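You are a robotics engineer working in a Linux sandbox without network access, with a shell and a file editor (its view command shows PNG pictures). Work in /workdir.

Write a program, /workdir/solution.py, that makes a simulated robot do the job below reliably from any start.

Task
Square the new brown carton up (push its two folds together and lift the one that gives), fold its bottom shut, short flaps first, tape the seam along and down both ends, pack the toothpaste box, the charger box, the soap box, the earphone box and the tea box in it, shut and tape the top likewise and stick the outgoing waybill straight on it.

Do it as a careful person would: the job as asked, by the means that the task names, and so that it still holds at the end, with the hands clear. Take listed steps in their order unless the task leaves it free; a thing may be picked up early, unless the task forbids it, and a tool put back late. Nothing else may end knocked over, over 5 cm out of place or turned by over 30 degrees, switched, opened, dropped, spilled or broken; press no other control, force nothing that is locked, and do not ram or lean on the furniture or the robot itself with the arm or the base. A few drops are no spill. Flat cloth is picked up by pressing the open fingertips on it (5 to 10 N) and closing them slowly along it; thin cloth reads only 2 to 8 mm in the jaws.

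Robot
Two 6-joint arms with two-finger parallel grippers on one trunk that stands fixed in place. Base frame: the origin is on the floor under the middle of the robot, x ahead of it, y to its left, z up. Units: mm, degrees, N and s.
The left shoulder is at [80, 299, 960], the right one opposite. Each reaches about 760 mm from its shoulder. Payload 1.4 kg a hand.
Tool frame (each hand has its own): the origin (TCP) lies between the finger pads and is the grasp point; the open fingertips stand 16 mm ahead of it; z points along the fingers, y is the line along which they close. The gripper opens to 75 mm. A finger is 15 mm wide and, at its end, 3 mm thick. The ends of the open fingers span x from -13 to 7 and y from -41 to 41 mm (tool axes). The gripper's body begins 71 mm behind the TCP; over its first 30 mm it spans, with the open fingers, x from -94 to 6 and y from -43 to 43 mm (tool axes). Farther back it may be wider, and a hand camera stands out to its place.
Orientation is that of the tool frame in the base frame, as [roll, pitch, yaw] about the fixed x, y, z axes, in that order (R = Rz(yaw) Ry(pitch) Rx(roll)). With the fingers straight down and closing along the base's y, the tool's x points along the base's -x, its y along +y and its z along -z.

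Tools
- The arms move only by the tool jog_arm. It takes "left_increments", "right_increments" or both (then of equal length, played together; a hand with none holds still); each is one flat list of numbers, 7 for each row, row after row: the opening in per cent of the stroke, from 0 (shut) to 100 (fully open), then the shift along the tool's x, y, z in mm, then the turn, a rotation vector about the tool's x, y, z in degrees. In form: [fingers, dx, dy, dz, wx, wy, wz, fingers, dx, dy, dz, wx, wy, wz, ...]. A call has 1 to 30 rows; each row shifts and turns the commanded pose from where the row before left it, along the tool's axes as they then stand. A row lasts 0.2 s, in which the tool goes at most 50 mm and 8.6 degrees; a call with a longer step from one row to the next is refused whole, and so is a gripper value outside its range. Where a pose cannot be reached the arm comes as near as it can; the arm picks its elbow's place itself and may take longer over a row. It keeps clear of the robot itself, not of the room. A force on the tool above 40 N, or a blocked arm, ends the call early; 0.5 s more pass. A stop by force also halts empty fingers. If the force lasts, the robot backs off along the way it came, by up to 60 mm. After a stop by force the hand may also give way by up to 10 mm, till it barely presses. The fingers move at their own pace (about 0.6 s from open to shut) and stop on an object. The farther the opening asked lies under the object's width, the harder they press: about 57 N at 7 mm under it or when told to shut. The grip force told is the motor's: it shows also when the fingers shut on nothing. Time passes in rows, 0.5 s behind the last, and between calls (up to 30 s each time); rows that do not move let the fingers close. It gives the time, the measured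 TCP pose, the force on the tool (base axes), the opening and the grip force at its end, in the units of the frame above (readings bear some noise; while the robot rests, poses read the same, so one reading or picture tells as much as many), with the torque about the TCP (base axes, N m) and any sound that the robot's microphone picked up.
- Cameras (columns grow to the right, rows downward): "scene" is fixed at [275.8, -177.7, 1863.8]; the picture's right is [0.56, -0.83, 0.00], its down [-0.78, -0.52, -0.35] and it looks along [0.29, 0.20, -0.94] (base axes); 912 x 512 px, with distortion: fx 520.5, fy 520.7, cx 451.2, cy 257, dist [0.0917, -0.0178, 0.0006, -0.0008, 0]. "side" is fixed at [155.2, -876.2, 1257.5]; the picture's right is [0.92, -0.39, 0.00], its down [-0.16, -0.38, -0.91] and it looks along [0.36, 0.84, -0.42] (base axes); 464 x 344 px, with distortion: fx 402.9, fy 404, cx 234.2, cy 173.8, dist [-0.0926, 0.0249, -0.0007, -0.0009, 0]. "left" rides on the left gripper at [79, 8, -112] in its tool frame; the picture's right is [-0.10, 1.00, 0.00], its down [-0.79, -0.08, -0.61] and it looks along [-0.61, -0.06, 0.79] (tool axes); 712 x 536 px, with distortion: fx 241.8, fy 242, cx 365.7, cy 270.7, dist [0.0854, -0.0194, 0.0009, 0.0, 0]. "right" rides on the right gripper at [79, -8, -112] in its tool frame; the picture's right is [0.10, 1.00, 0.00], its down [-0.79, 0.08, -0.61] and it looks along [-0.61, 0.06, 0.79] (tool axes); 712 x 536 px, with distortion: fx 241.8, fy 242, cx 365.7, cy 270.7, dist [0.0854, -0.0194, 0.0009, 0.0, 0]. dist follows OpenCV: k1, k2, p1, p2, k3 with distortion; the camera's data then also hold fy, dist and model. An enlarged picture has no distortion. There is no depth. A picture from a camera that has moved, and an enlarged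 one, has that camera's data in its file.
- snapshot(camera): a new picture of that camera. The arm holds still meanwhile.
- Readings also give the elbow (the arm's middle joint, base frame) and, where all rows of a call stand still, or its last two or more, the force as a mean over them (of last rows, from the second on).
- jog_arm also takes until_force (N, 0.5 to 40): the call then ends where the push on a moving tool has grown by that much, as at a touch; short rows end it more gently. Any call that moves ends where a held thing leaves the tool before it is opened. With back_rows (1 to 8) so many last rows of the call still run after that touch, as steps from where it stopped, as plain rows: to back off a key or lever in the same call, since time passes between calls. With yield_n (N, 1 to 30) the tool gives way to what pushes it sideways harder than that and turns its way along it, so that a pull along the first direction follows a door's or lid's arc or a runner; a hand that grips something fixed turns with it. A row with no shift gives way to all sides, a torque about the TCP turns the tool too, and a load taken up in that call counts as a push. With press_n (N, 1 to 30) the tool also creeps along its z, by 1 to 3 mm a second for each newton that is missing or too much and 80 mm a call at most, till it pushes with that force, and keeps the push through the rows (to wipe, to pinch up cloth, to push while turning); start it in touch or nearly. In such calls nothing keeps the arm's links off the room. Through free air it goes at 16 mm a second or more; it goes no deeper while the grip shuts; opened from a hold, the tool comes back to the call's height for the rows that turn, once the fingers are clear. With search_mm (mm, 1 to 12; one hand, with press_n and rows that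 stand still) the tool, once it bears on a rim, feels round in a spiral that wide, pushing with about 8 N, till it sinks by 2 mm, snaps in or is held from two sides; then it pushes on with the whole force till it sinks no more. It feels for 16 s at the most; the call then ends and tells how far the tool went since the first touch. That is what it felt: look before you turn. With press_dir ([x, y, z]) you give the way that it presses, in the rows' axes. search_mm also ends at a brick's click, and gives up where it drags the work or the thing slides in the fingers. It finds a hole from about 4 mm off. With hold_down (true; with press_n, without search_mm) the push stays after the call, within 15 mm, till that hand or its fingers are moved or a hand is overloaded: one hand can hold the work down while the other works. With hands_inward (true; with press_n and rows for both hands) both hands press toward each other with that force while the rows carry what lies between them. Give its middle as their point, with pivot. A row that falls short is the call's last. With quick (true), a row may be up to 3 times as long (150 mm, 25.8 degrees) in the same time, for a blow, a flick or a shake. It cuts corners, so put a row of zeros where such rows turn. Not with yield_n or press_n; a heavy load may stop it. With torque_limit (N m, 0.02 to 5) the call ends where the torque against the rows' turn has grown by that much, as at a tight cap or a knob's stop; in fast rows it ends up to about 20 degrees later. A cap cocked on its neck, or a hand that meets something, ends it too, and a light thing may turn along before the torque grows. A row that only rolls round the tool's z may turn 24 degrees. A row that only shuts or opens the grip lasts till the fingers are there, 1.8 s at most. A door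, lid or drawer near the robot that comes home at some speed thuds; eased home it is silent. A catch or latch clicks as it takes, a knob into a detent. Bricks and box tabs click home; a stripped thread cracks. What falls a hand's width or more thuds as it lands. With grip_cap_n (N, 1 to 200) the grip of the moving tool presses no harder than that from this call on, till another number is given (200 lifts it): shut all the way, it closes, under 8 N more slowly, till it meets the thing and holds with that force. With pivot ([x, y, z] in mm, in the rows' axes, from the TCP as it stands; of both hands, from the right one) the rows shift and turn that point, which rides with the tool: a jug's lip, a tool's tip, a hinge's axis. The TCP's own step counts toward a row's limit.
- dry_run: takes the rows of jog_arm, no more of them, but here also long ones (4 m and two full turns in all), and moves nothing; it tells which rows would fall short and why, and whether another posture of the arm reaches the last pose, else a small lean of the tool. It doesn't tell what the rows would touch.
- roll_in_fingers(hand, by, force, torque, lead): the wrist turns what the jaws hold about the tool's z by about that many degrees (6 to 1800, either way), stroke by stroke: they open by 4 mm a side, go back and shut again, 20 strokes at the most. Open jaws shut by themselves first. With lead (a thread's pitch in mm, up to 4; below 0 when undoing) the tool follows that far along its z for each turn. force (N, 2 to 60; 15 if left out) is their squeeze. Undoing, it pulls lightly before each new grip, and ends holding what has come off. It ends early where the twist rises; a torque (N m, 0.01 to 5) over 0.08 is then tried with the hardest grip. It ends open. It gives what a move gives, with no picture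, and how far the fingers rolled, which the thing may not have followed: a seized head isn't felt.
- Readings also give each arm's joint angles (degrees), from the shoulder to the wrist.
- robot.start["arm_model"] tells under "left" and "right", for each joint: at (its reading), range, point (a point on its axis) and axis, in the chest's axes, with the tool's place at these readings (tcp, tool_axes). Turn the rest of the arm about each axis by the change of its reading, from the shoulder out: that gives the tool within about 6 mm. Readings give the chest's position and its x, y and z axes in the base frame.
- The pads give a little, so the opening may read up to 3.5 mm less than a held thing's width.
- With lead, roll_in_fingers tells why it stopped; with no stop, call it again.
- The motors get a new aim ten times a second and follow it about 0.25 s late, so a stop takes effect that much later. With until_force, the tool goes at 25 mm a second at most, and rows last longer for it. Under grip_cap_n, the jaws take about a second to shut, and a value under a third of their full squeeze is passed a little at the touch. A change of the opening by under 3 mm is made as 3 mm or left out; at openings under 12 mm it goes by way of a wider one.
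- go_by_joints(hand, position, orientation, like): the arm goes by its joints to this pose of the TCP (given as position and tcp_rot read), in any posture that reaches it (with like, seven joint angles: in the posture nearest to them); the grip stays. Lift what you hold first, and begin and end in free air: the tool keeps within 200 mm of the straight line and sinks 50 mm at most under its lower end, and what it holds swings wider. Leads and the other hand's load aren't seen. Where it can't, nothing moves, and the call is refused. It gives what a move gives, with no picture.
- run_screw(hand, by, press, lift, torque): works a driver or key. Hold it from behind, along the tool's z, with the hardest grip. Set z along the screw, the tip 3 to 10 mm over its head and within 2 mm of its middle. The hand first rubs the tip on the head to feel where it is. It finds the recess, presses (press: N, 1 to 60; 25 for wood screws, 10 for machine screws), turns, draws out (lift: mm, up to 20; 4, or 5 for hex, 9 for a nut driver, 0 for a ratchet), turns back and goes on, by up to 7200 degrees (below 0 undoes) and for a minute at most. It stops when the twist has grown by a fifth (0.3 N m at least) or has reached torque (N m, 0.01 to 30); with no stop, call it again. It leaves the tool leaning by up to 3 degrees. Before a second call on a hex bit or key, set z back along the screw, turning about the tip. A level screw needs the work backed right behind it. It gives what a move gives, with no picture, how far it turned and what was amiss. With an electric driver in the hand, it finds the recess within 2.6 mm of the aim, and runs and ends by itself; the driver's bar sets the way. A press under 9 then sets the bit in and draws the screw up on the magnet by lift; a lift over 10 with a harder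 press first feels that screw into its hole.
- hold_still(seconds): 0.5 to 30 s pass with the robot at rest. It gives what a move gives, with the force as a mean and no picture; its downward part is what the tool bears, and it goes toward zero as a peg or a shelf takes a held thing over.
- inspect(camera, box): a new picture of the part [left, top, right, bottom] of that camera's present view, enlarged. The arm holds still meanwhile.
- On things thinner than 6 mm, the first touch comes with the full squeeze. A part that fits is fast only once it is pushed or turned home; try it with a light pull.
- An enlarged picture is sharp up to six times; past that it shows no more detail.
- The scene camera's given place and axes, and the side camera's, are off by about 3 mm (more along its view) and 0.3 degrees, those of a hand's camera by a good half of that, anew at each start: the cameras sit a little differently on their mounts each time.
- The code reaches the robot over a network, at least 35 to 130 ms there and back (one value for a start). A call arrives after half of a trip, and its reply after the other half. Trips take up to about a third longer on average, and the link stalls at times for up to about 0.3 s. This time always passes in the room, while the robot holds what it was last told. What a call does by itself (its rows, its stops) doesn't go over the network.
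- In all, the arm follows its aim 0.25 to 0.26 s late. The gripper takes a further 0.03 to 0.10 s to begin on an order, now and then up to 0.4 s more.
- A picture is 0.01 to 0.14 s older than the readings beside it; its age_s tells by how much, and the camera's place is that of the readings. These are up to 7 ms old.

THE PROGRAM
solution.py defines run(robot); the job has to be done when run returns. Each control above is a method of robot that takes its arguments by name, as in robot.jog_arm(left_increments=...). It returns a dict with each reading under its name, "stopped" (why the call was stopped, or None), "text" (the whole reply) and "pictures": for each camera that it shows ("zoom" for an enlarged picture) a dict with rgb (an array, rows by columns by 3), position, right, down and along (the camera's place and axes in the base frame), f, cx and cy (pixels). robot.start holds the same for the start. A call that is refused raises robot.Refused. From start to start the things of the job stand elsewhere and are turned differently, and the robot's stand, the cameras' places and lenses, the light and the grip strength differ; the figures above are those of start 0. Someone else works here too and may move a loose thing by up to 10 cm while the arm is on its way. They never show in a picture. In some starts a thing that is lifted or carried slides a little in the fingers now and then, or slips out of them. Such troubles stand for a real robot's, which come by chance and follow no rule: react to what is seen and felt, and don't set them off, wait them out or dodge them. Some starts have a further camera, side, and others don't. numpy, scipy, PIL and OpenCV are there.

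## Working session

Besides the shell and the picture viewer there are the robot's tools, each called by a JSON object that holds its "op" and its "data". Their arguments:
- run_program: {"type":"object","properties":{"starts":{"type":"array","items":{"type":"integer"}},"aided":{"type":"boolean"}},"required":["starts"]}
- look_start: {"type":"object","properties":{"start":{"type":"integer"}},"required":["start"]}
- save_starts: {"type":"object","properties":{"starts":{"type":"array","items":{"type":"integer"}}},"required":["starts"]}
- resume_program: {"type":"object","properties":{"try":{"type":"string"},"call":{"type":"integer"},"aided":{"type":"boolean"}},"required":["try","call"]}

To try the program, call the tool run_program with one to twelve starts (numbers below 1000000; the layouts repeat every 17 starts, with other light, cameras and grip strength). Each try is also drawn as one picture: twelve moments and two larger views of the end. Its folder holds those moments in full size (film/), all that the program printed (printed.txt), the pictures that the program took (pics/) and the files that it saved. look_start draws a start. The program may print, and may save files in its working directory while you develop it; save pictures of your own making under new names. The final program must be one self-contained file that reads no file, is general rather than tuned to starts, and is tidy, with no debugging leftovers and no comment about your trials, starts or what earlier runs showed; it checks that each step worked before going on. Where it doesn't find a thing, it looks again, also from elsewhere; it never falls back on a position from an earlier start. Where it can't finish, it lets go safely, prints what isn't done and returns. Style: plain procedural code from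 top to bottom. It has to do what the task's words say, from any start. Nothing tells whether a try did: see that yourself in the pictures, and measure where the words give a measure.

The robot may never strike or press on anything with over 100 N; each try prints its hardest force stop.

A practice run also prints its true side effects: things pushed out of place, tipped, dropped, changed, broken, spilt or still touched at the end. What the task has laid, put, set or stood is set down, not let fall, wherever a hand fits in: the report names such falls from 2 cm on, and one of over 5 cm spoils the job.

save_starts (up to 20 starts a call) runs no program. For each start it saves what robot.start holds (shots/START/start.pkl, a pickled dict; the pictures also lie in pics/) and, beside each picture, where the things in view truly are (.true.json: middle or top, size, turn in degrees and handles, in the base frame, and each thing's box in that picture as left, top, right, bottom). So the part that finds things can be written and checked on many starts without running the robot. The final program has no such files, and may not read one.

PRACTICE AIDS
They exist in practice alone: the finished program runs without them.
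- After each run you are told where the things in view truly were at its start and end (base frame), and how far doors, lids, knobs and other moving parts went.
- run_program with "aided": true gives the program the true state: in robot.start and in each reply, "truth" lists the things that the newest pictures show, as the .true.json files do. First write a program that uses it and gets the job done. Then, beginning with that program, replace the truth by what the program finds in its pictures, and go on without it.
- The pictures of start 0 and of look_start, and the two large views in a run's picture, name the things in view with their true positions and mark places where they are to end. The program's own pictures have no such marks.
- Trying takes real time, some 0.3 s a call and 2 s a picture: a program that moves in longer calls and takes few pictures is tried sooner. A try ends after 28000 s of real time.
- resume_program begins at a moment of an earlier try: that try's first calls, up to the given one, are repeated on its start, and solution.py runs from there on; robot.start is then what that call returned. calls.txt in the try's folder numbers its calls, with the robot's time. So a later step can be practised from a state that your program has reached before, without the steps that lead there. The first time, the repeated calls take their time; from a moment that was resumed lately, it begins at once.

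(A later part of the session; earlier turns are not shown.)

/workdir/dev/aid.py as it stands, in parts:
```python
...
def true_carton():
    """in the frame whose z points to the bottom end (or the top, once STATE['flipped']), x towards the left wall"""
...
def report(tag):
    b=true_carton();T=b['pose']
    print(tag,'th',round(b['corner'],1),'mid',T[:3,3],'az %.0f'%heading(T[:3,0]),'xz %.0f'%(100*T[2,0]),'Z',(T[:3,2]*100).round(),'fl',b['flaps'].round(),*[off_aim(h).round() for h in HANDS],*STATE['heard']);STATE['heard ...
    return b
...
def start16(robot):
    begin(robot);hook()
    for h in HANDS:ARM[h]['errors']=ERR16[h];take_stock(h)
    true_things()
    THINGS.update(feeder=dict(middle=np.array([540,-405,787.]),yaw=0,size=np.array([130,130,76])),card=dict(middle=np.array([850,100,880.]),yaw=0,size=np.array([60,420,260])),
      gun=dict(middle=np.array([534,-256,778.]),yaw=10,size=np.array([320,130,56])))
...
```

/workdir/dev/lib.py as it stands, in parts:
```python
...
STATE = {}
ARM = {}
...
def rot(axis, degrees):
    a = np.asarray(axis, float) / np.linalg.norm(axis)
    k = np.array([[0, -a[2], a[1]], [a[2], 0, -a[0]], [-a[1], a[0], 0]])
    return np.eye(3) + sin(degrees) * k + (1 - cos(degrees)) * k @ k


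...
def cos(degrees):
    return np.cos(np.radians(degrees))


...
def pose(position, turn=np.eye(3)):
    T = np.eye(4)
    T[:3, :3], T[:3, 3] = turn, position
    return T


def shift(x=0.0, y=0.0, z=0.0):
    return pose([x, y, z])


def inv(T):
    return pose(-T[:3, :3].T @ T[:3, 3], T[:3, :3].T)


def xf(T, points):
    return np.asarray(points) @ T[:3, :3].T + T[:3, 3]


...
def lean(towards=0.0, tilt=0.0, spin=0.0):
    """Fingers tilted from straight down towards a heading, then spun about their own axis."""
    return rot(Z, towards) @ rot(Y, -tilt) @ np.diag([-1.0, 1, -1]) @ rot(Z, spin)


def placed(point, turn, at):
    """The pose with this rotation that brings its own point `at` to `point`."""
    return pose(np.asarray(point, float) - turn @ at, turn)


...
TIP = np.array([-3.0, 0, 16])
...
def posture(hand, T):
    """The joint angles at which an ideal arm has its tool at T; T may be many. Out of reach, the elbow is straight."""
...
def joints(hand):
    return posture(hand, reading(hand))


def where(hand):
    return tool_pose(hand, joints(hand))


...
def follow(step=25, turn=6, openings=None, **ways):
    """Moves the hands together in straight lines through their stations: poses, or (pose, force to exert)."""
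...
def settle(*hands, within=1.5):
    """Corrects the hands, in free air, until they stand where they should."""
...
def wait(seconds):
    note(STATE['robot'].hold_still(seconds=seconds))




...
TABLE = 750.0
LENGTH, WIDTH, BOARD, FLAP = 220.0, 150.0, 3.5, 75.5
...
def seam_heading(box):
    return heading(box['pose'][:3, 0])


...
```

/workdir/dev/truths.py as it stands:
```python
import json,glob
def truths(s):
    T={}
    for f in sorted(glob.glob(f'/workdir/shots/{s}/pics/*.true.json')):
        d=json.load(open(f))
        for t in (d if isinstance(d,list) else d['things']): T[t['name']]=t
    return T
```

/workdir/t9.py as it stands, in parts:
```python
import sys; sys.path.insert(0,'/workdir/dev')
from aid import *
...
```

```bash
cd /workdir
cat > solution.py <<'E'
import sys; sys.path.insert(0,'/workdir/dev')
from aid import *
def run(robot):
    start16(robot);first=[1]
    def trial(rroll,lroll,forces,down=5):
        box=STATE['carton']=true_carton();yaw,corner=seam_heading(box)-90,box['corner']
        F = pose(box['pose'][:3, 3] * [1, 1, 0] + TABLE * Z, rot(Z, yaw)) @ shift(0, (LENGTH + WIDTH * cos(corner)) / 2);along=F[:3,1]
        L=lambda s,up:F@placed([0,-s,up],rot(X,-lroll)@lean(),TIP-3*Y)
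        P=TIP+3*Y
        R=lambda s,up:F@placed([-10,-s-370,up],rot(X,rroll)@lean(),P)
        if first:follow(30,openings={'left':0,'right':0},left=L(-12,35),right=R(12,35));first.clear()
        follow(10,left=L(-10,10),right=R(10,10));settle('left','right')
        follow(6,left=L(-8,0),right=R(9,-4));follow(10,left=(L(-8,3),-down*Z),right=(R(9,0),-3*Z))
        zz=lambda:'(%.1f %.1f | %.1f %.1f)'%(*(xf(inv(F)@where('left'),TIP-3*Y)[1:]),*(xf(inv(F)@where('right'),P)[1:]+[370,0]))
        o=[zz()]
        follow(6,left=(L(0,3),-6*along-down*Z),right=(R(3,0),6*along-4*Z));o+=[zz()]
        for f in forces:
            ok=follow(10,left=(L(0,3),-f*along-down*Z),right=(R(3,0),f*along-3*Z));o+=['F%d'%f,zz()]
            if not ok:break
            ok=follow(6,left=(L(0,3),-f*along-down*Z),right=(R(3,17),f*along))
            b=true_carton();o+=['th %.1f xz %.0f'%(b['corner'],100*b['pose'][2,0]),zz(),'\n']
            if b['corner']>3 or not ok:break
        print(rroll,lroll,*o)
        follow(10,left=(L(0,3),-3*along-down*Z),right=(R(3,0),3*along-3*Z))
        follow(10,left=L(-10,8),right=R(10,8))
        b=true_carton();print('rest',b['corner'])
        if b['corner']>2.1:
            follow(20,right=[R(12,60),R(-40,60),R(-40,10)]);follow(10,right=(R(-40,8),-8*Z));wait(10);follow(20,right=[R(-40,50),R(12,50)]);print('reset',true_carton()['corner'])
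    trial(12,35,(12,15,18,21,24));trial(6,35,(12,15,18,21,24));trial(0,35,(12,15,18,21,24));trial(6,25,(12,15,18,21,24))
    report('end')
E
```

```text
(no output)
```

{"op": "run_program", "data": {"starts": [16], "aided": true}}

```text
start 16: the program ran to its end; ended at 94 s after 137 calls; force stops 0; side effects: none; picture: runs/044_start16/film.png
truly, at the start (base frame, mm): new brown carton middle [500.0, 110.0, 752.0], turned -90.0 degrees; toothpaste box middle [378.0, 442.0, 767.0], turned -103.0 degrees; new brown carton inside top [455.0, 110.0, 828.0], turned -90.0 degrees; charger box middle [420.0, 312.0, 767.0], turned 28.0 degrees; soap box middle [568.0, 400.0, 765.0], turned 120.0 degrees; earphone box middle [683.0, 219.0, 764.0], turned 124.0 degrees; tea box middle [666.0, 398.0, 770.0], turned -55.0 degrees; outgoing waybill middle [490.0, -405.0, 825.0], turned -90.0 degrees; new brown carton back bottom flap middle [411.0, -40.0, 761.0], turned to 0.0 degrees (shut 90.0, open 0.0); new brown carton left bottom flap middle [415.0, 145.0, 758.0], turned to 0.0 degrees (shut 90.0, open 0.0); new brown carton right bottom flap middle [415.0, -75.0, 754.0], turned to -0.0 degrees (shut 90.0, open 0.0); new brown carton front bottom flap middle [411.0, 110.0, 752.0], turned to 0.0 degrees (shut 90.0, open 0.0); new brown carton left wall middle [500.0, 145.0, 758.0], turned to 2.0 degrees (shut 90.0, open 0.0); new brown carton back wall middle [500.0, -40.0, 761.0], turned to 178.0 degrees (shut 90.0, open 0.0); new brown carton right wall middle [500.0, -75.0, 754.0], turned to 2.0 degrees (shut 90.0, open 0.0); door lever middle [189.0, 572.0, 1021.0], turned to -0.0 degrees (shut 0.0, open 40.0)
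truly, at the end (base frame, mm): new brown carton middle [504.0, 110.0, 752.0], turned -96.0 degrees; toothpaste box middle [378.0, 442.0, 767.0], turned -103.0 degrees; new brown carton inside top [460.0, 115.0, 828.0], turned -96.0 degrees; charger box middle [420.0, 312.0, 767.0], turned 28.0 degrees; soap box middle [568.0, 400.0, 765.0], turned 120.0 degrees; earphone box middle [683.0, 219.0, 764.0], turned 124.0 degrees; tea box middle [666.0, 398.0, 770.0], turned -55.0 degrees; outgoing waybill middle [490.0, -405.0, 825.0], turned -90.0 degrees; new brown carton right wall middle [485.0, -74.0, 754.0], turned to 2.0 degrees (shut 90.0, open 0.0); new brown carton left wall middle [508.0, 145.0, 758.0], turned to 2.0 degrees (shut 90.0, open 0.0); new brown carton right bottom flap middle [401.0, -65.0, 755.0], turned to 0.2 degrees (shut 90.0, open 0.0); new brown carton left bottom flap middle [423.0, 154.0, 758.0], turned to 0.0 degrees (shut 90.0, open 0.0); new brown carton back wall middle [489.0, -39.0, 761.0], turned to 178.0 degrees (shut 90.0, open 0.0); blue tape gun middle [534.0, -257.0, 779.0], turned 10.0 degrees; new brown carton left top flap middle [592.0, 136.0, 758.0], turned to 0.0 degrees (shut 90.0, open 0.0); new brown carton right top flap middle [569.0, -83.0, 755.0], turned to 0.2 degrees (shut 90.0, open 0.0)
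truly, parts that move: new brown carton back bottom flap turns from 90 (shut) to 0 (open) degrees: 0 at the start, 0 to 0.1 on the way, 0.1 at the end; new brown carton left bottom flap turns from 90 (shut) to 0 (open) degrees: 0 at the start, 0 to 0 on the way, 0 at the end; new brown carton right bottom flap turns from 90 (shut) to 0 (open) degrees: -0 at the start, -0 to 0.2 on the way, 0.2 at the end; new brown carton front bottom flap turns from 90 (shut) to 0 (open) degrees: 0 at the start, 0 to 0 on the way, 0 at the end; new brown carton left wall turns from 90 (shut) to 0 (open) degrees: 2 at the start, 2 to 10 on the way, 2 at the end; new brown carton back wall turns from 90 (shut) to 0 (open) degrees: 178 at the start, 170 to 178 on the way, 178 at the end; new brown carton right wall turns from 90 (shut) to 0 (open) degrees: 2 at the start, 2 to 10 on the way, 2 at the end; door lever turns from 0 (shut) to 40 (open) degrees: -0 at the start, -0 to -0 on the way, -0 at the end
12 35 (8.8 2.2 | -8.8 2.3) (-2.3 2.5 | 8.1 1.2) F12 (-4.3 3.2 | 10.3 1.8) th 2.0 xz -3 (-4.1 3.0 | 10.7 15.2) 
 F15 (-5.3 3.7 | 11.7 1.2) th 2.0 xz -2 (-5.5 3.5 | 11.6 15.2) 
 F18 (-6.5 4.2 | 12.5 1.9) th 2.0 xz -2 (-6.5 4.0 | 12.6 12.4) 
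 F21 (-7.4 4.6 | 13.6 1.7) th 2.0 xz -2 (-7.2 4.2 | 14.2 13.4) 
 F24 (-8.4 4.7 | 14.8 1.5) th 2.0 xz -2 (-8.3 4.4 | 15.3 13.6) 

rest 2.0
6 35 (8.5 1.9 | -10.5 0.2) (-1.2 2.9 | 8.6 -0.2) F12 (-3.4 3.1 | 10.9 0.6) th 2.0 xz -4 (-3.3 3.1 | 11.4 15.4) 
 F15 (-4.2 3.4 | 12.0 0.0) th 2.0 xz -4 (-4.1 3.4 | 12.9 18.3) 
 F18 (-5.1 3.7 | 13.2 0.4) th 2.0 xz -4 (-5.1 3.7 | 13.7 17.2) 
 F21 (-6.4 3.8 | 14.0 1.0) th 2.3 xz -4 (-6.5 3.9 | 14.9 20.2) 
 F24 (-7.5 4.2 | 15.1 1.2) th 10.0 xz 0 (-7.7 4.3 | 17.2 23.5) 

rest 2.0
cut short: stopped in row 3 (right hand): the arm was blocked; the commanded pose is now the measured one
0 35 (10.4 2.4 | -9.5 0.3) (-3.7 3.0 | 4.7 -0.6) F12 (-5.8 3.4 | 7.2 -0.6) th 2.0 xz -3 (-5.7 3.4 | 8.1 14.6) 
 F15 (-6.4 3.8 | 9.0 -0.3) th 2.0 xz -4 (-6.4 3.7 | 9.3 16.2) 
 F18 (-7.4 4.2 | 10.0 0.0) th 2.0 xz -4 (-7.4 4.1 | 10.8 17.3) 
 F21 (-8.2 4.3 | 11.1 0.1) th 2.0 xz -4 (-8.2 4.2 | 12.1 18.0) 
 F24 (-9.4 4.7 | 12.2 0.3) th 2.0 xz 0 (-2.4 3.4 | -1.3 20.1) 

rest 2.0
6 25 (9.7 1.1 | -11.1 1.2) (0.2 1.6 | 10.3 0.8) F12 (-2.1 2.3 | 12.4 1.7) th 2.0 xz -4 (-3.1 2.3 | 11.9 24.0) 
 F15 (-4.5 2.6 | 12.3 1.1) th 2.0 xz -3 (-5.0 2.7 | 12.1 20.0) 
 F18 (-6.1 2.9 | 12.5 1.6) th 2.0 xz -4 (-6.0 2.8 | 13.5 21.4) 
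 F21 (-7.2 3.2 | 13.7 1.4) th 2.0 xz -4 (-6.9 3.0 | 14.1 22.7) 
 F24 (-8.4 3.3 | 14.9 1.7) th 2.0 xz -5 (-8.4 3.3 | 15.4 27.0) 

rest 2.0
end th 2.0 mid [496.4  35.5 756.3] az 84 xz -0 Z [-99.  10.   0.] fl [0. 0. 0. 0. 0. 0. 0. 0.] [-4.  4.  4.] [-8. -1. -4.]
```

```bash
cd /workdir
cat > solution.py <<'E'
import sys; sys.path.insert(0,'/workdir/dev')
from aid import *
def run(robot):
    start16(robot);first=[1]
    def trial(rroll,lroll,lpitch,forces,down=4):
        box=STATE['carton']=true_carton();yaw,corner=seam_heading(box)-90,box['corner']
        F = pose(box['pose'][:3, 3] * [1, 1, 0] + TABLE * Z, rot(Z, yaw)) @ shift(0, (LENGTH + WIDTH * cos(corner)) / 2);along=F[:3,1]
        L=lambda s,up:F@placed([0,-s,up],rot(Y,-lpitch)@rot(X,-lroll)@lean(),TIP-3*Y)
        P=TIP+3*Y
        R=lambda s,up:F@placed([0,-s-370,up],rot(X,rroll)@lean(),P)
        if first:follow(30,openings={'left':0,'right':0},left=L(-12,35),right=R(12,35));first.clear()
        follow(10,left=L(-10,10),right=R(10,10));settle('left','right')
        follow(6,left=L(-8,0),right=R(9,-4));follow(10,left=(L(-8,3),-down*Z),right=(R(9,0),-3*Z))
        zz=lambda:'(%.1f %.1f | %.1f %.1f)'%(*(xf(inv(F)@where('left'),TIP-3*Y)[1:]),*(xf(inv(F)@where('right'),P)[1:]+[370,0]))
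        o=[zz()]
        follow(6,left=(L(0,3),-6*along-down*Z),right=(R(3,0),6*along-4*Z));o+=[zz()]
        for f in forces:
            rf=min(f,17)*along-f*0.6*Z
            ok=follow(10,left=(L(0,3),-f*along-down*Z),right=(R(3,0),rf));o+=['F%d'%f,zz()]
            if not ok:break
            ok=follow(6,left=(L(0,28),-f*along),right=(R(3,0),rf))
            b=true_carton();o+=['th %.1f xz %.0f'%(b['corner'],100*b['pose'][2,0]),zz(),(posture('left',ARM['left']['sent'])-joints('left'))[3:5],'\n']
            if b['corner']>3 or not ok:break
        print(rroll,lroll,lpitch,*o)
        follow(10,left=(L(0,3),-3*along-down*Z),right=(R(3,0),3*along-3*Z))
        follow(10,left=L(-10,8),right=R(10,8))
        b=true_carton();print('rest',b['corner'])
        if b['corner']>2.1:
            follow(20,right=[R(12,60),R(-40,60),R(-40,10)]);follow(10,right=(R(-40,8),-8*Z));wait(10);follow(20,right=[R(-40,50),R(12,50)]);print('reset',true_carton()['corner'])
    fs=(15,18,21,24,27,30)
    trial(5,35,0,fs);trial(5,45,0,fs);trial(0,35,15,fs)
    report('end')
E
```

```text
(no output)
```

{"op": "run_program", "data": {"starts": [16], "aided": true}}

```text
start 16: the program ran to its end; ended at 61 s after 78 calls; force stops 0; side effects: none; picture: runs/045_start16/film.png
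truly, at the start (base frame, mm): new brown carton middle [500.0, 110.0, 752.0], turned -90.0 degrees; toothpaste box middle [378.0, 442.0, 767.0], turned -103.0 degrees; new brown carton inside top [455.0, 110.0, 828.0], turned -90.0 degrees; charger box middle [420.0, 312.0, 767.0], turned 28.0 degrees; soap box middle [568.0, 400.0, 765.0], turned 120.0 degrees; earphone box middle [683.0, 219.0, 764.0], turned 124.0 degrees; tea box middle [666.0, 398.0, 770.0], turned -55.0 degrees; outgoing waybill middle [490.0, -405.0, 825.0], turned -90.0 degrees; new brown carton back bottom flap middle [411.0, -40.0, 761.0], turned to 0.0 degrees (shut 90.0, open 0.0); new brown carton left bottom flap middle [415.0, 145.0, 758.0], turned to 0.0 degrees (shut 90.0, open 0.0); new brown carton right bottom flap middle [415.0, -75.0, 754.0], turned to -0.0 degrees (shut 90.0, open 0.0); new brown carton front bottom flap middle [411.0, 110.0, 752.0], turned to 0.0 degrees (shut 90.0, open 0.0); new brown carton left wall middle [500.0, 145.0, 758.0], turned to 2.0 degrees (shut 90.0, open 0.0); new brown carton back wall middle [500.0, -40.0, 761.0], turned to 178.0 degrees (shut 90.0, open 0.0); new brown carton right wall middle [500.0, -75.0, 754.0], turned to 2.0 degrees (shut 90.0, open 0.0); door lever middle [189.0, 572.0, 1021.0], turned to -0.0 degrees (shut 0.0, open 40.0)
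truly, at the end (base frame, mm): new brown carton middle [491.0, 120.0, 752.0], turned -88.0 degrees; toothpaste box middle [378.0, 442.0, 767.0], turned -103.0 degrees; new brown carton inside top [447.0, 119.0, 828.0], turned -88.0 degrees; charger box middle [420.0, 312.0, 767.0], turned 28.0 degrees; soap box middle [568.0, 400.0, 765.0], turned 120.0 degrees; earphone box middle [683.0, 219.0, 764.0], turned 124.0 degrees; tea box middle [666.0, 398.0, 770.0], turned -55.0 degrees; outgoing waybill middle [490.0, -405.0, 825.0], turned -90.0 degrees; new brown carton right wall middle [497.0, -65.0, 754.0], turned to 2.0 degrees (shut 90.0, open 0.0); new brown carton left wall middle [490.0, 156.0, 758.0], turned to 2.0 degrees (shut 90.0, open 0.0); blue tape gun middle [534.0, -256.0, 779.0], turned 10.0 degrees; new brown carton right bottom flap middle [412.0, -67.0, 754.0], turned to -0.0 degrees (shut 90.0, open 0.0); new brown carton back wall middle [496.0, -29.0, 761.0], turned to 178.0 degrees (shut 90.0, open 0.0); new brown carton right top flap middle [582.0, -62.0, 754.0], turned to 0.1 degrees (shut 90.0, open 0.0); new brown carton left top flap middle [575.0, 158.0, 758.0], turned to 0.0 degrees (shut 90.0, open 0.0); new brown carton left bottom flap middle [406.0, 153.0, 758.0], turned to 0.0 degrees (shut 90.0, open 0.0)
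truly, parts that move: new brown carton back bottom flap turns from 90 (shut) to 0 (open) degrees: 0 at the start, 0 to 0 on the way, 0 at the end; new brown carton left bottom flap turns from 90 (shut) to 0 (open) degrees: 0 at the start, 0 to 0 on the way, 0 at the end; new brown carton right bottom flap turns from 90 (shut) to 0 (open) degrees: -0 at the start, -0 to -0 on the way, -0 at the end; new brown carton front bottom flap turns from 90 (shut) to 0 (open) degrees: 0 at the start, 0 to 0 on the way, 0 at the end; new brown carton left wall turns from 90 (shut) to 0 (open) degrees: 2 at the start, 2 to 8.1 on the way, 2 at the end; new brown carton back wall turns from 90 (shut) to 0 (open) degrees: 178 at the start, 171.8 to 178 on the way, 178 at the end; new brown carton right wall turns from 90 (shut) to 0 (open) degrees: 2 at the start, 2 to 8.1 on the way, 2 at the end; door lever turns from 0 (shut) to 40 (open) degrees: -0 at the start, -0 to -0 on the way, -0 at the end
5 35 0 (7.1 2.1 | -9.3 -0.5) (-2.9 2.6 | 7.0 -0.4) F15 (-6.0 3.5 | 10.1 -0.7) th 2.0 xz 6 (-6.9 28.2 | 10.0 -0.8) [  1.2 -12.4] 
 F18 (-7.1 4.9 | 10.7 -0.7) th 8.1 xz 11 (-8.2 29.2 | 10.7 -0.7) [  0.9 -14.4] 

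rest 2.0
5 45 0 (7.4 3.7 | -9.4 1.7) (0.6 3.9 | 10.1 -0.0) F15 (-3.1 4.7 | 13.4 -0.5) th 2.0 xz 7 (-4.0 24.8 | 13.3 -0.4) [  2.3 -11.3] 
 F18 (-4.3 4.9 | 14.3 -0.4) th 2.0 xz 7 (-4.9 26.0 | 14.2 -0.5) [  2.7 -13.5] 
 F21 (-5.7 5.2 | 14.0 -0.9) th 2.0 xz 8 (-6.2 28.1 | 14.1 -0.9) [  4.2 -15.4] 
 F24 (-6.6 5.2 | 14.0 -1.2) th 2.0 xz 8 (-7.2 28.4 | 14.0 -1.3) [  4.  -17.4] 
 F27 (-7.7 5.6 | 13.5 -1.6) th 2.0 xz 9 (-8.5 32.3 | 13.5 -1.7) [  4.1 -19.1] 
 F30 (-8.8 6.2 | 13.5 -2.0) th 2.0 xz 9 (-9.9 33.2 | 13.5 -1.9) [  4.3 -21. ] 

rest 2.0
0 35 15 (8.9 2.4 | -8.2 0.8) (-2.0 3.4 | 6.4 -0.7) F15 (-5.1 3.6 | 10.4 -1.2) th 7.5 xz 10 (-5.9 24.9 | 10.2 -1.0) [  1.6 -12.2] 

rest 2.0
end th 2.0 mid [493.6  45.5 756.1] az 92 xz 0 Z [-100.   -3.    0.] fl [ 0. -0.  0.  0.  0.  0.  0.  0.] [-5.  1. -1.] [ 1.  1. -3.]
```

```bash
cd /workdir
cat dev/vis.py; python3 - <<'E'
import pickle,glob,numpy as np,json
np.set_printoptions(precision=2,suppress=True)
for s in range(17):
    d=pickle.load(open(f'/workdir/shots/{s}/start.pkl','rb'));c=d['pictures']['scene']
    print(s,np.round(c['position']),np.array(c['along']),c['rgb'].shape[:2],round(c['f']),list(d['pictures']),np.round(d['left_position']),np.round(d['right_position']))
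print(c.keys())
from PIL import Image
for f in sorted(glob.glob('/workdir/runs/0*/pics/*zoom*.png'))[::40]:print(f[14:],Image.open(f).size)
E
```

```text
from base import *
import cv2
from scipy.optimize import least_squares
from scipy.ndimage import map_coordinates
TABLE=750.
LEN,WID,BOARD,FLAP=220.,150.,3.5,75.
HALF={'long':50.5,'short':47.}
CUBE=np.array([[i,j,k] for i in(0,1) for j in(0,1) for k in(0,1)],float)
CUBE_EDGES=[(a,b) for a in range(8) for b in range(a+1,8) if bin(a^b).count('1')==1]
def xf(T,P): return np.asarray(P)@T[:3,:3].T+T[:3,3]
def slab(lo,hi): return np.array(lo)+CUBE*(np.array(hi)-np.array(lo))
def carton_panels(theta=90.,flaps=np.zeros(8)):
    """carton frame: x towards the top, y towards the left wall, z from the front wall to the back wall; origin in the middle of the front wall's inner face.
    flaps: bottom front,back,left,right, top front,back,left,right"""
    d=np.array([0,-np.cos(np.radians(theta)),np.sin(np.radians(theta))])*WID
    a,b=np.array([0,LEN/2,0]),np.array([0,-LEN/2,0]);walls=[(a,b,'long'),(b+d,a+d,'long'),(a+d,a,'short'),(b,b+d,'short')];out=[];fl=[[],[]]
    for k,(p,q,kind) in enumerate(walls):
        L=np.linalg.norm(q-p);e=(q-p)/L;n=np.cross(X,e);H=HALF[kind]
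        out.append(p+slab([-H,0,0],[H,L,BOARD])@np.array([X,e,n]))
        for end,s in enumerate((-1,1)):
            t=np.radians(flaps[4*end+k]);u=s*X*np.cos(t)-n*np.sin(t);m=n*np.cos(t)+s*X*np.sin(t)
            fl[end].append(p+s*H*X+slab([0,2.5,0],[FLAP+0.5,L-2.5,BOARD])@np.array([u,e,m]))
    return np.array(out+fl[0]+fl[1])
def cam_pose(c): return pose(c['position'],np.array([c['right'],c['down'],c['along']]).T)
def with_pose(c,T):
    d=dict(c);d['position']=T[:3,3];d['right'],d['down'],d['along']=T[:3,:3].T;return d
def depth(c,P): return (P-c['position'])@c['along']
def in_view(c,P,m=2):
    q=(P-c['position'])@np.array([c['right'],c['down'],c['along']]).T;H,W=c['rgb'].shape[:2]
    u=proj(c,P)
    return (q[:,2]>20)&(np.hypot(q[:,0],q[:,1])<1.75*q[:,2])&(u[:,0]>m)&(u[:,1]>m)&(u[:,0]<W-1-m)&(u[:,1]<H-1-m)
def outline(c,pieces,step=6.):
    """points (piece, corner a, corner b, t) on the outline of the union of boxes, with their outward normals in the picture"""
    ids=[]
    for k,B in enumerate(pieces):
        for a,b in CUBE_EDGES:
            n=int(np.linalg.norm(B[b]-B[a])/step)
            ids+=[(k,a,b,(i+0.5)/n) for i in range(n)]
    ids=np.array(ids);k,a,b=ids[:,:3].astype(int).T;t=ids[:,3:]
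    P=pieces[k,a]*(1-t)+pieces[k,b]*t;E=pieces[k,b]-pieces[k,a];E/=np.linalg.norm(E,axis=1)[:,None]
    ray=P-c['position'];N=np.cross(ray,E);N/=np.linalg.norm(N,axis=1)[:,None]+1e-9
    hit=lambda Q:hits(c['position'],Q-c['position'],pieces).any(0)
    p,m=hit(P+0.3*N),hit(P-0.3*N);N[p]*=-1
    ok=(p!=m)&in_view(c,P);ok[ok]=~hits(c['position'],(P+3*N-c['position'])[ok],pieces).any(0)
    P,N,E=P[ok],N[ok],E[ok];u=proj(c,P);e=proj(c,P+E)-u;n=np.c_[e[:,1],-e[:,0]];n/=np.linalg.norm(n,axis=1)[:,None]+1e-9
    n*=np.sign(((proj(c,P+N)-u)*n).sum(1))[:,None]
    return (k[ok],a[ok],b[ok],t[ok]),u,n
def hits(o,rays,pieces):
    A=np.linalg.inv(np.stack([pieces[:,4]-pieces[:,0],pieces[:,2]-pieces[:,0],pieces[:,1]-pieces[:,0]],1))
    oo=np.einsum('ki,kij->kj',o-pieces[:,0],A)[:,None];d=rays@A;d[np.abs(d)<1e-12]=1e-12
    t0,t1=-oo/d,(1-oo)/d
    return np.minimum(t0,t1).max(2)<np.maximum(t0,t1).min(2)
def points_of(pieces,ids):
    k,a,b,t=ids;return pieces[k,a]*(1-t)+pieces[k,b]*t
def profiles(im,u,n,r):
    s=np.arange(-r,r+0.25,0.5);g=(u[:,None]+n[:,None]*s[None,:,None]).astype('f4')
    return s,cv2.remap(im,g[...,0],g[...,1],cv2.INTER_LINEAR,borderMode=cv2.BORDER_REPLICATE)
def redness(rgb): return (rgb[...,0]-rgb[...,1])/(rgb[...,0]+rgb[...,1]+12)
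def smooth(c):
    if 'soft' not in c: c['soft']=cv2.GaussianBlur(c['rgb'].astype('f4'),(0,0),0.8)
    return c['soft']
def card_edges(c,u,n,r):
    """along each normal, where brown card gives way to green table"""
    s,p=profiles(smooth(c),u,n,r+3);red=redness(p);f=p[...,0]-p[...,1];k=6
    step=red[:,:-2*k]-red[:,2*k:];good=(red[:,:-2*k]>0.06)&(red[:,2*k:]<-0.025)
    g=(red[:,k-2:-k-2]-red[:,k+2:len(s)-k+2])*good
    s=s[k:-k];i=np.argmax(g*(1-0.4*np.abs(s)/r),1);j=np.arange(len(u));ok=(g[j,i]>0.02)&(i>0)&(i<len(s)-1)
    i=np.clip(i,1,len(s)-2);a,b,d=g[j,i-1],g[j,i],g[j,i+1]
    return s[i]+np.clip(0.25*(a-d)/np.minimum(a-2*b+d,-1e-6),-0.25,0.25),ok
def draw(c,name,pts=(),pieces=None,scale=1):
    im=cv2.resize(c['rgb'],None,fx=scale,fy=scale,interpolation=cv2.INTER_CUBIC)
    if pieces is not None:
        for B in pieces:
            for a,b in CUBE_EDGES:
                P=np.linspace(B[a],B[b],8)
                if in_view(c,P,-300).all():cv2.polylines(im,[(((proj(c,P)+0.5)*scale-0.5)*16).astype('i4')],False,(0,255,255),1,cv2.LINE_AA,4)
    for P,col in pts:
        for p in P: cv2.circle(im,tuple((((p+0.5)*scale-0.5)*16).astype(int)),20,col,-1,cv2.LINE_AA,4)
    Image.fromarray(im).save(name)
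0 [ 276. -178. 1864.] [ 0.29  0.2  -0.94] (512, 912) 520 ['scene', 'right', 'left', 'side'] [322. 281. 965.] [271. -31. 967.]
1 [ 182.  284. 1822.] [ 0.24 -0.12 -0.96] (512, 912) 572 ['scene', 'right', 'left', 'side'] [299. 259. 964.] [273.   8. 967.]
2 [ 326.   66. 1889.] [ 0.17  0.01 -0.99] (512, 912) 640 ['scene', 'right', 'left', 'side'] [295. 267. 965.] [276.   9. 966.]
3 [ 195.   87. 1877.] [ 0.21 -0.11 -0.97] (512, 912) 572 ['scene', 'right', 'left', 'side'] [327. 223. 966.] [ 288. -421.  964.]
4 [ 612.  -30. 1877.] [-0.21  0.06 -0.98] (512, 912) 560 ['scene', 'right', 'left', 'side'] [279. 282. 965.] [273.   4. 967.]
5 [ 549.  143. 2205.] [-0.14 -0.08 -0.99] (512, 912) 673 ['scene', 'right', 'left', 'side'] [294. 262. 966.] [272. -42. 966.]
6 [  58.   76. 2253.] [ 0.26 -0.04 -0.96] (512, 912) 673 ['scene', 'right', 'left', 'side'] [342. 273. 966.] [ 297. -400.  984.]
7 [  59.  150. 1843.] [ 0.28 -0.08 -0.96] (512, 912) 632 ['scene', 'right', 'left', 'side'] [322. 410. 966.] [273.  -8. 967.]
8 [ 157.  401. 1823.] [ 0.25 -0.25 -0.94] (512, 912) 544 ['scene', 'right', 'left', 'side'] [254. 378. 966.] [274.   5. 969.]
9 [ -33.  -77. 1831.] [ 0.38  0.07 -0.92] (512, 912) 673 ['scene', 'right', 'left', 'side'] [296. 300. 965.] [277.  -1. 967.]
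10 [ 168.  194. 2206.] [ 0.23 -0.13 -0.96] (512, 912) 673 ['scene', 'right', 'left', 'side'] [ 313.  245. 1024.] [272.  -6. 967.]
11 [ 712.   66. 2214.] [-0.23 -0.04 -0.97] (512, 912) 673 ['scene', 'right', 'left', 'side'] [338. 273. 966.] [273. -32. 986.]
12 [ 497.  -47. 1884.] [-0.11  0.04 -0.99] (512, 912) 534 ['scene', 'right', 'left', 'side'] [ 286.  170. 1030.] [270. -35. 966.]
13 [  43.  359. 2168.] [ 0.3  -0.19 -0.94] (512, 912) 673 ['scene', 'right', 'left', 'side'] [309. 341. 965.] [272. -12. 966.]
14 [  50.  104. 2218.] [ 0.25 -0.04 -0.97] (512, 912) 673 ['scene', 'right', 'left', 'side'] [ 307.  320. 1010.] [273. -29. 966.]
15 [ 127.  285. 1834.] [ 0.3  -0.23 -0.93] (512, 912) 673 ['scene', 'right', 'left', 'side'] [300. 260. 965.] [273.  -6. 991.]
16 [ 295.  243. 1839.] [ 0.2  -0.15 -0.97] (512, 912) 532 ['scene', 'right', 'left', 'side'] [305. 253. 965.] [273.   2. 967.]
dict_keys(['position', 'right', 'down', 'along', 'f', 'cx', 'cy', 'fy', 'dist', 'model', 'age_s', 'rgb'])
002_start0/pics/001_zoom.png (912, 514)
011_start16/pics/026_zoom.png (464, 348)
022_start16/pics/096_zoom.png (464, 348)
032_start16/pics/307_zoom.png (464, 348)
```

View /workdir/start0/pics/000_left.png

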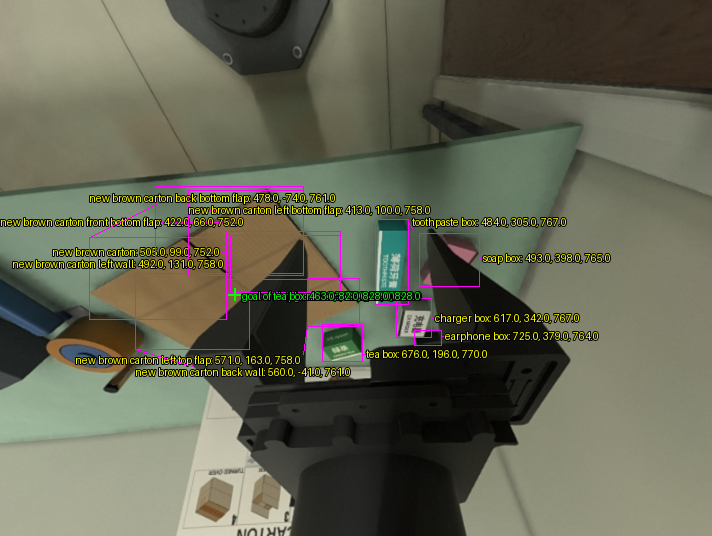

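```bash
cd /workdir; python3 - <<'E'
import pickle,sys
sys.path.insert(0,'dev')
from truths import truths
d=pickle.load(open('shots/0/start.pkl','rb'))
m=d['arm_model']['left']
print([ (j['at'],j['range']) for j in (m['joints'] if 'joints' in m else m)])
seen={}
for s in range(17):
    for k,v in truths(s).items():
        if 'flap' in k or 'wall' in k: continue
        seen.setdefault(k,[]).append((round(v.get('centre',v.get('top',[0,0,0]))[2]),tuple(v.get('size',[]))))
for k,v in seen.items():print(k,len(v),set(v))
E
grep -h "joint 4" runs/039*/printed.txt | head -2; cat runs/037_start16/solution.py | head -70
```

```text
cut short: ['left hand out of reach, approached as far as the arm can: row 11 (row 11: joint 4 at its end (1 is at the shoulder); short by 6.0 mm and 0.0 degrees)']
import sys; sys.path.insert(0,'/workdir/dev')
from aid import *
def run(robot):
    resume(robot);exp.S['r']=STATE['reply']
    T,th,fl=report('free');m=exp.midof(T,th)[:2];az=heading(T[:3,1]);D=rot(Z,az);O=np.r_[m,929]
    H=grasp(20,1,42);hold_gun(H)
    R=lean(az+180,40);p=O+D@[45,0,0]
    ARM['left'].update(sent=exp.push('left',exp.tip(p,R),[0,0,-15]),opening=55,force=np.array([0,0,-15.]))
    ARM['right']['sent']=exp.with_gun(gun_at(m,929,az,-170,-45,0),H)
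    def roller(): return D.T@(xf(where('right')@inv(H),ROLLER)-O)
    def show(tag):
        G=where('right')@inv(H);print(tag,roller(),(D.T@G[:3,0]*100).round(),ARM['right']['trim'],STATE['heard']);STATE['heard'].clear()
    def check():
        report('');g=gun_truth();G=where('right')@inv(H)
        if g:print('   true-model',D.T@(g['centre']-xf(G,[93.9,16.4,0])),g['tilt'])
    def step(s,z,a,n=None,F=0,gain=0.8):
        n=None if n is None else D@unit(np.array([n[0],0,n[1]],float))
        follow(8,3,right=(gun_at(m,929,az,s,z,a,5)@H,np.zeros(3) if n is None else F*n));trim('right',n,gain);show('%d %d'%(s,z))
    step(-145,-50,0);settle('right');show('settled')
    step(-123,-50,0,(1,0),3);step(-123,-50,0,(1,0),5);w=roller()[0]
    for z in(-30,-10):step(w,z,0,(1,0),5)
    for z in(2,8,14,20,26):
        step(w,z,0,(1,0),4,0.5)
        if roller()[0]>w+7:break
    shots('a',[520,10,930],110,('side',))
    step(w+20,z,0,None,0,0)
    step(w+22,14,2,(0,-1),4,0.5);step(w+26,14,2,(0,-1),8,0.5);top=roller()[2]
    if abs(top-14)<8 and roller()[0]>w+10:
        for s in(-75,-55,-35):step(s,top,(s+115)/5,(0,-1),8)
    check();shots('b',[520,10,930],110,('side','scene'));save()Traceback (most recent call last):
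  File "<stdin>", line 6, in <module>
TypeError: string indices must be integers, not 'str'
```

```bash
cd /workdir; python3 - <<'E'
import pickle,sys
sys.path.insert(0,'dev')
from truths import truths
d=pickle.load(open('shots/0/start.pkl','rb'))
m=d['arm_model']['left']
print({k:v for k,v in m.items() if k in('at','range')})
seen={}
for s in range(17):
    for k,v in truths(s).items():
        if 'flap' in k or 'wall' in k: continue
        seen.setdefault(k,[]).append((round(v.get('centre',v.get('top',[0,0,0]))[2]),tuple(v.get('size',[]))))
for k,v in seen.items():print(k,len(v),set(v))
E
grep -n "def grasp\|def gun_at\|GUN_BALLS=\|ROLLER=" -A3 t5.py | head -40; grep -n "def hold_gun" -A8 -r runs/*/aid.py dev/*.py | head -20
```

```text
{'at': [3.22, 6.98, 0.0, 100.47, 71.97, 89.56, 3.12], 'range': [[-148.0, 173.0], [-88.0, 118.0], [0.0, 0.0], [2.0, 175.0], [-88.0, 88.0], [2.0, 178.0], [-118.0, 118.0]]}
new brown carton 15 {(752, (220.0, 101.0, 4.0))}
toothpaste box 17 {(767, (145.0, 40.0, 34.0))}
new brown carton inside 17 {(829, (208.0, 138.0)), (828, (208.0, 138.0))}
charger box 17 {(767, (75.0, 52.0, 34.0))}
soap box 17 {(765, (80.0, 52.0, 30.0))}
earphone box 17 {(764, (72.0, 50.0, 28.0))}
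tea box 17 {(770, (68.0, 50.0, 40.0))}
outgoing waybill 17 {(825, (60.0, 94.0, 0.0))}
door lever 5 {(1021, ())}
blue tape gun 3 {(779, (307.0, 125.0, 58.0))}
label feeder 2 {(787, (120.0, 118.0, 75.0))}
7:ROLLER=np.array([230.,-34,0])
8:GUN_BALLS=np.array([(x,0,0,18) for x in(-50,-20,10,50)]+[(124.5+30*np.cos(a),27.4+30*np.sin(a),0,32) for a in np.arange(6)*1.047]+[(x,-25,z,16) for x in(170,200,228) for z in(-14,14)])
9:def grasp(beta,flip,x=42,z=-3): return pose([x,0,z],rot(Y,-beta)@np.diag([-1.,1,-1])@rot(Z,180*flip))
10:def gun_at(s,z,a,side=0): return placed([s,side,z+LID],rot(Y,a)@np.array([-Z,-X,Y]).T,ROLLER)
11-def gballs(H): return np.c_[xf(inv(H),GUN_BALLS[:,:3]),GUN_BALLS[:,3]]
12-def site(x,y,az,up,fl=(0,0,0,0)): return carton(pose([x,y,804 if up else 876],rot(Z,az)),90,list(fl)+[90*up]*4)
13-def pick(hand,opts,f,*a,**k):grep: runs/*/aid.py: No such file or directory
```

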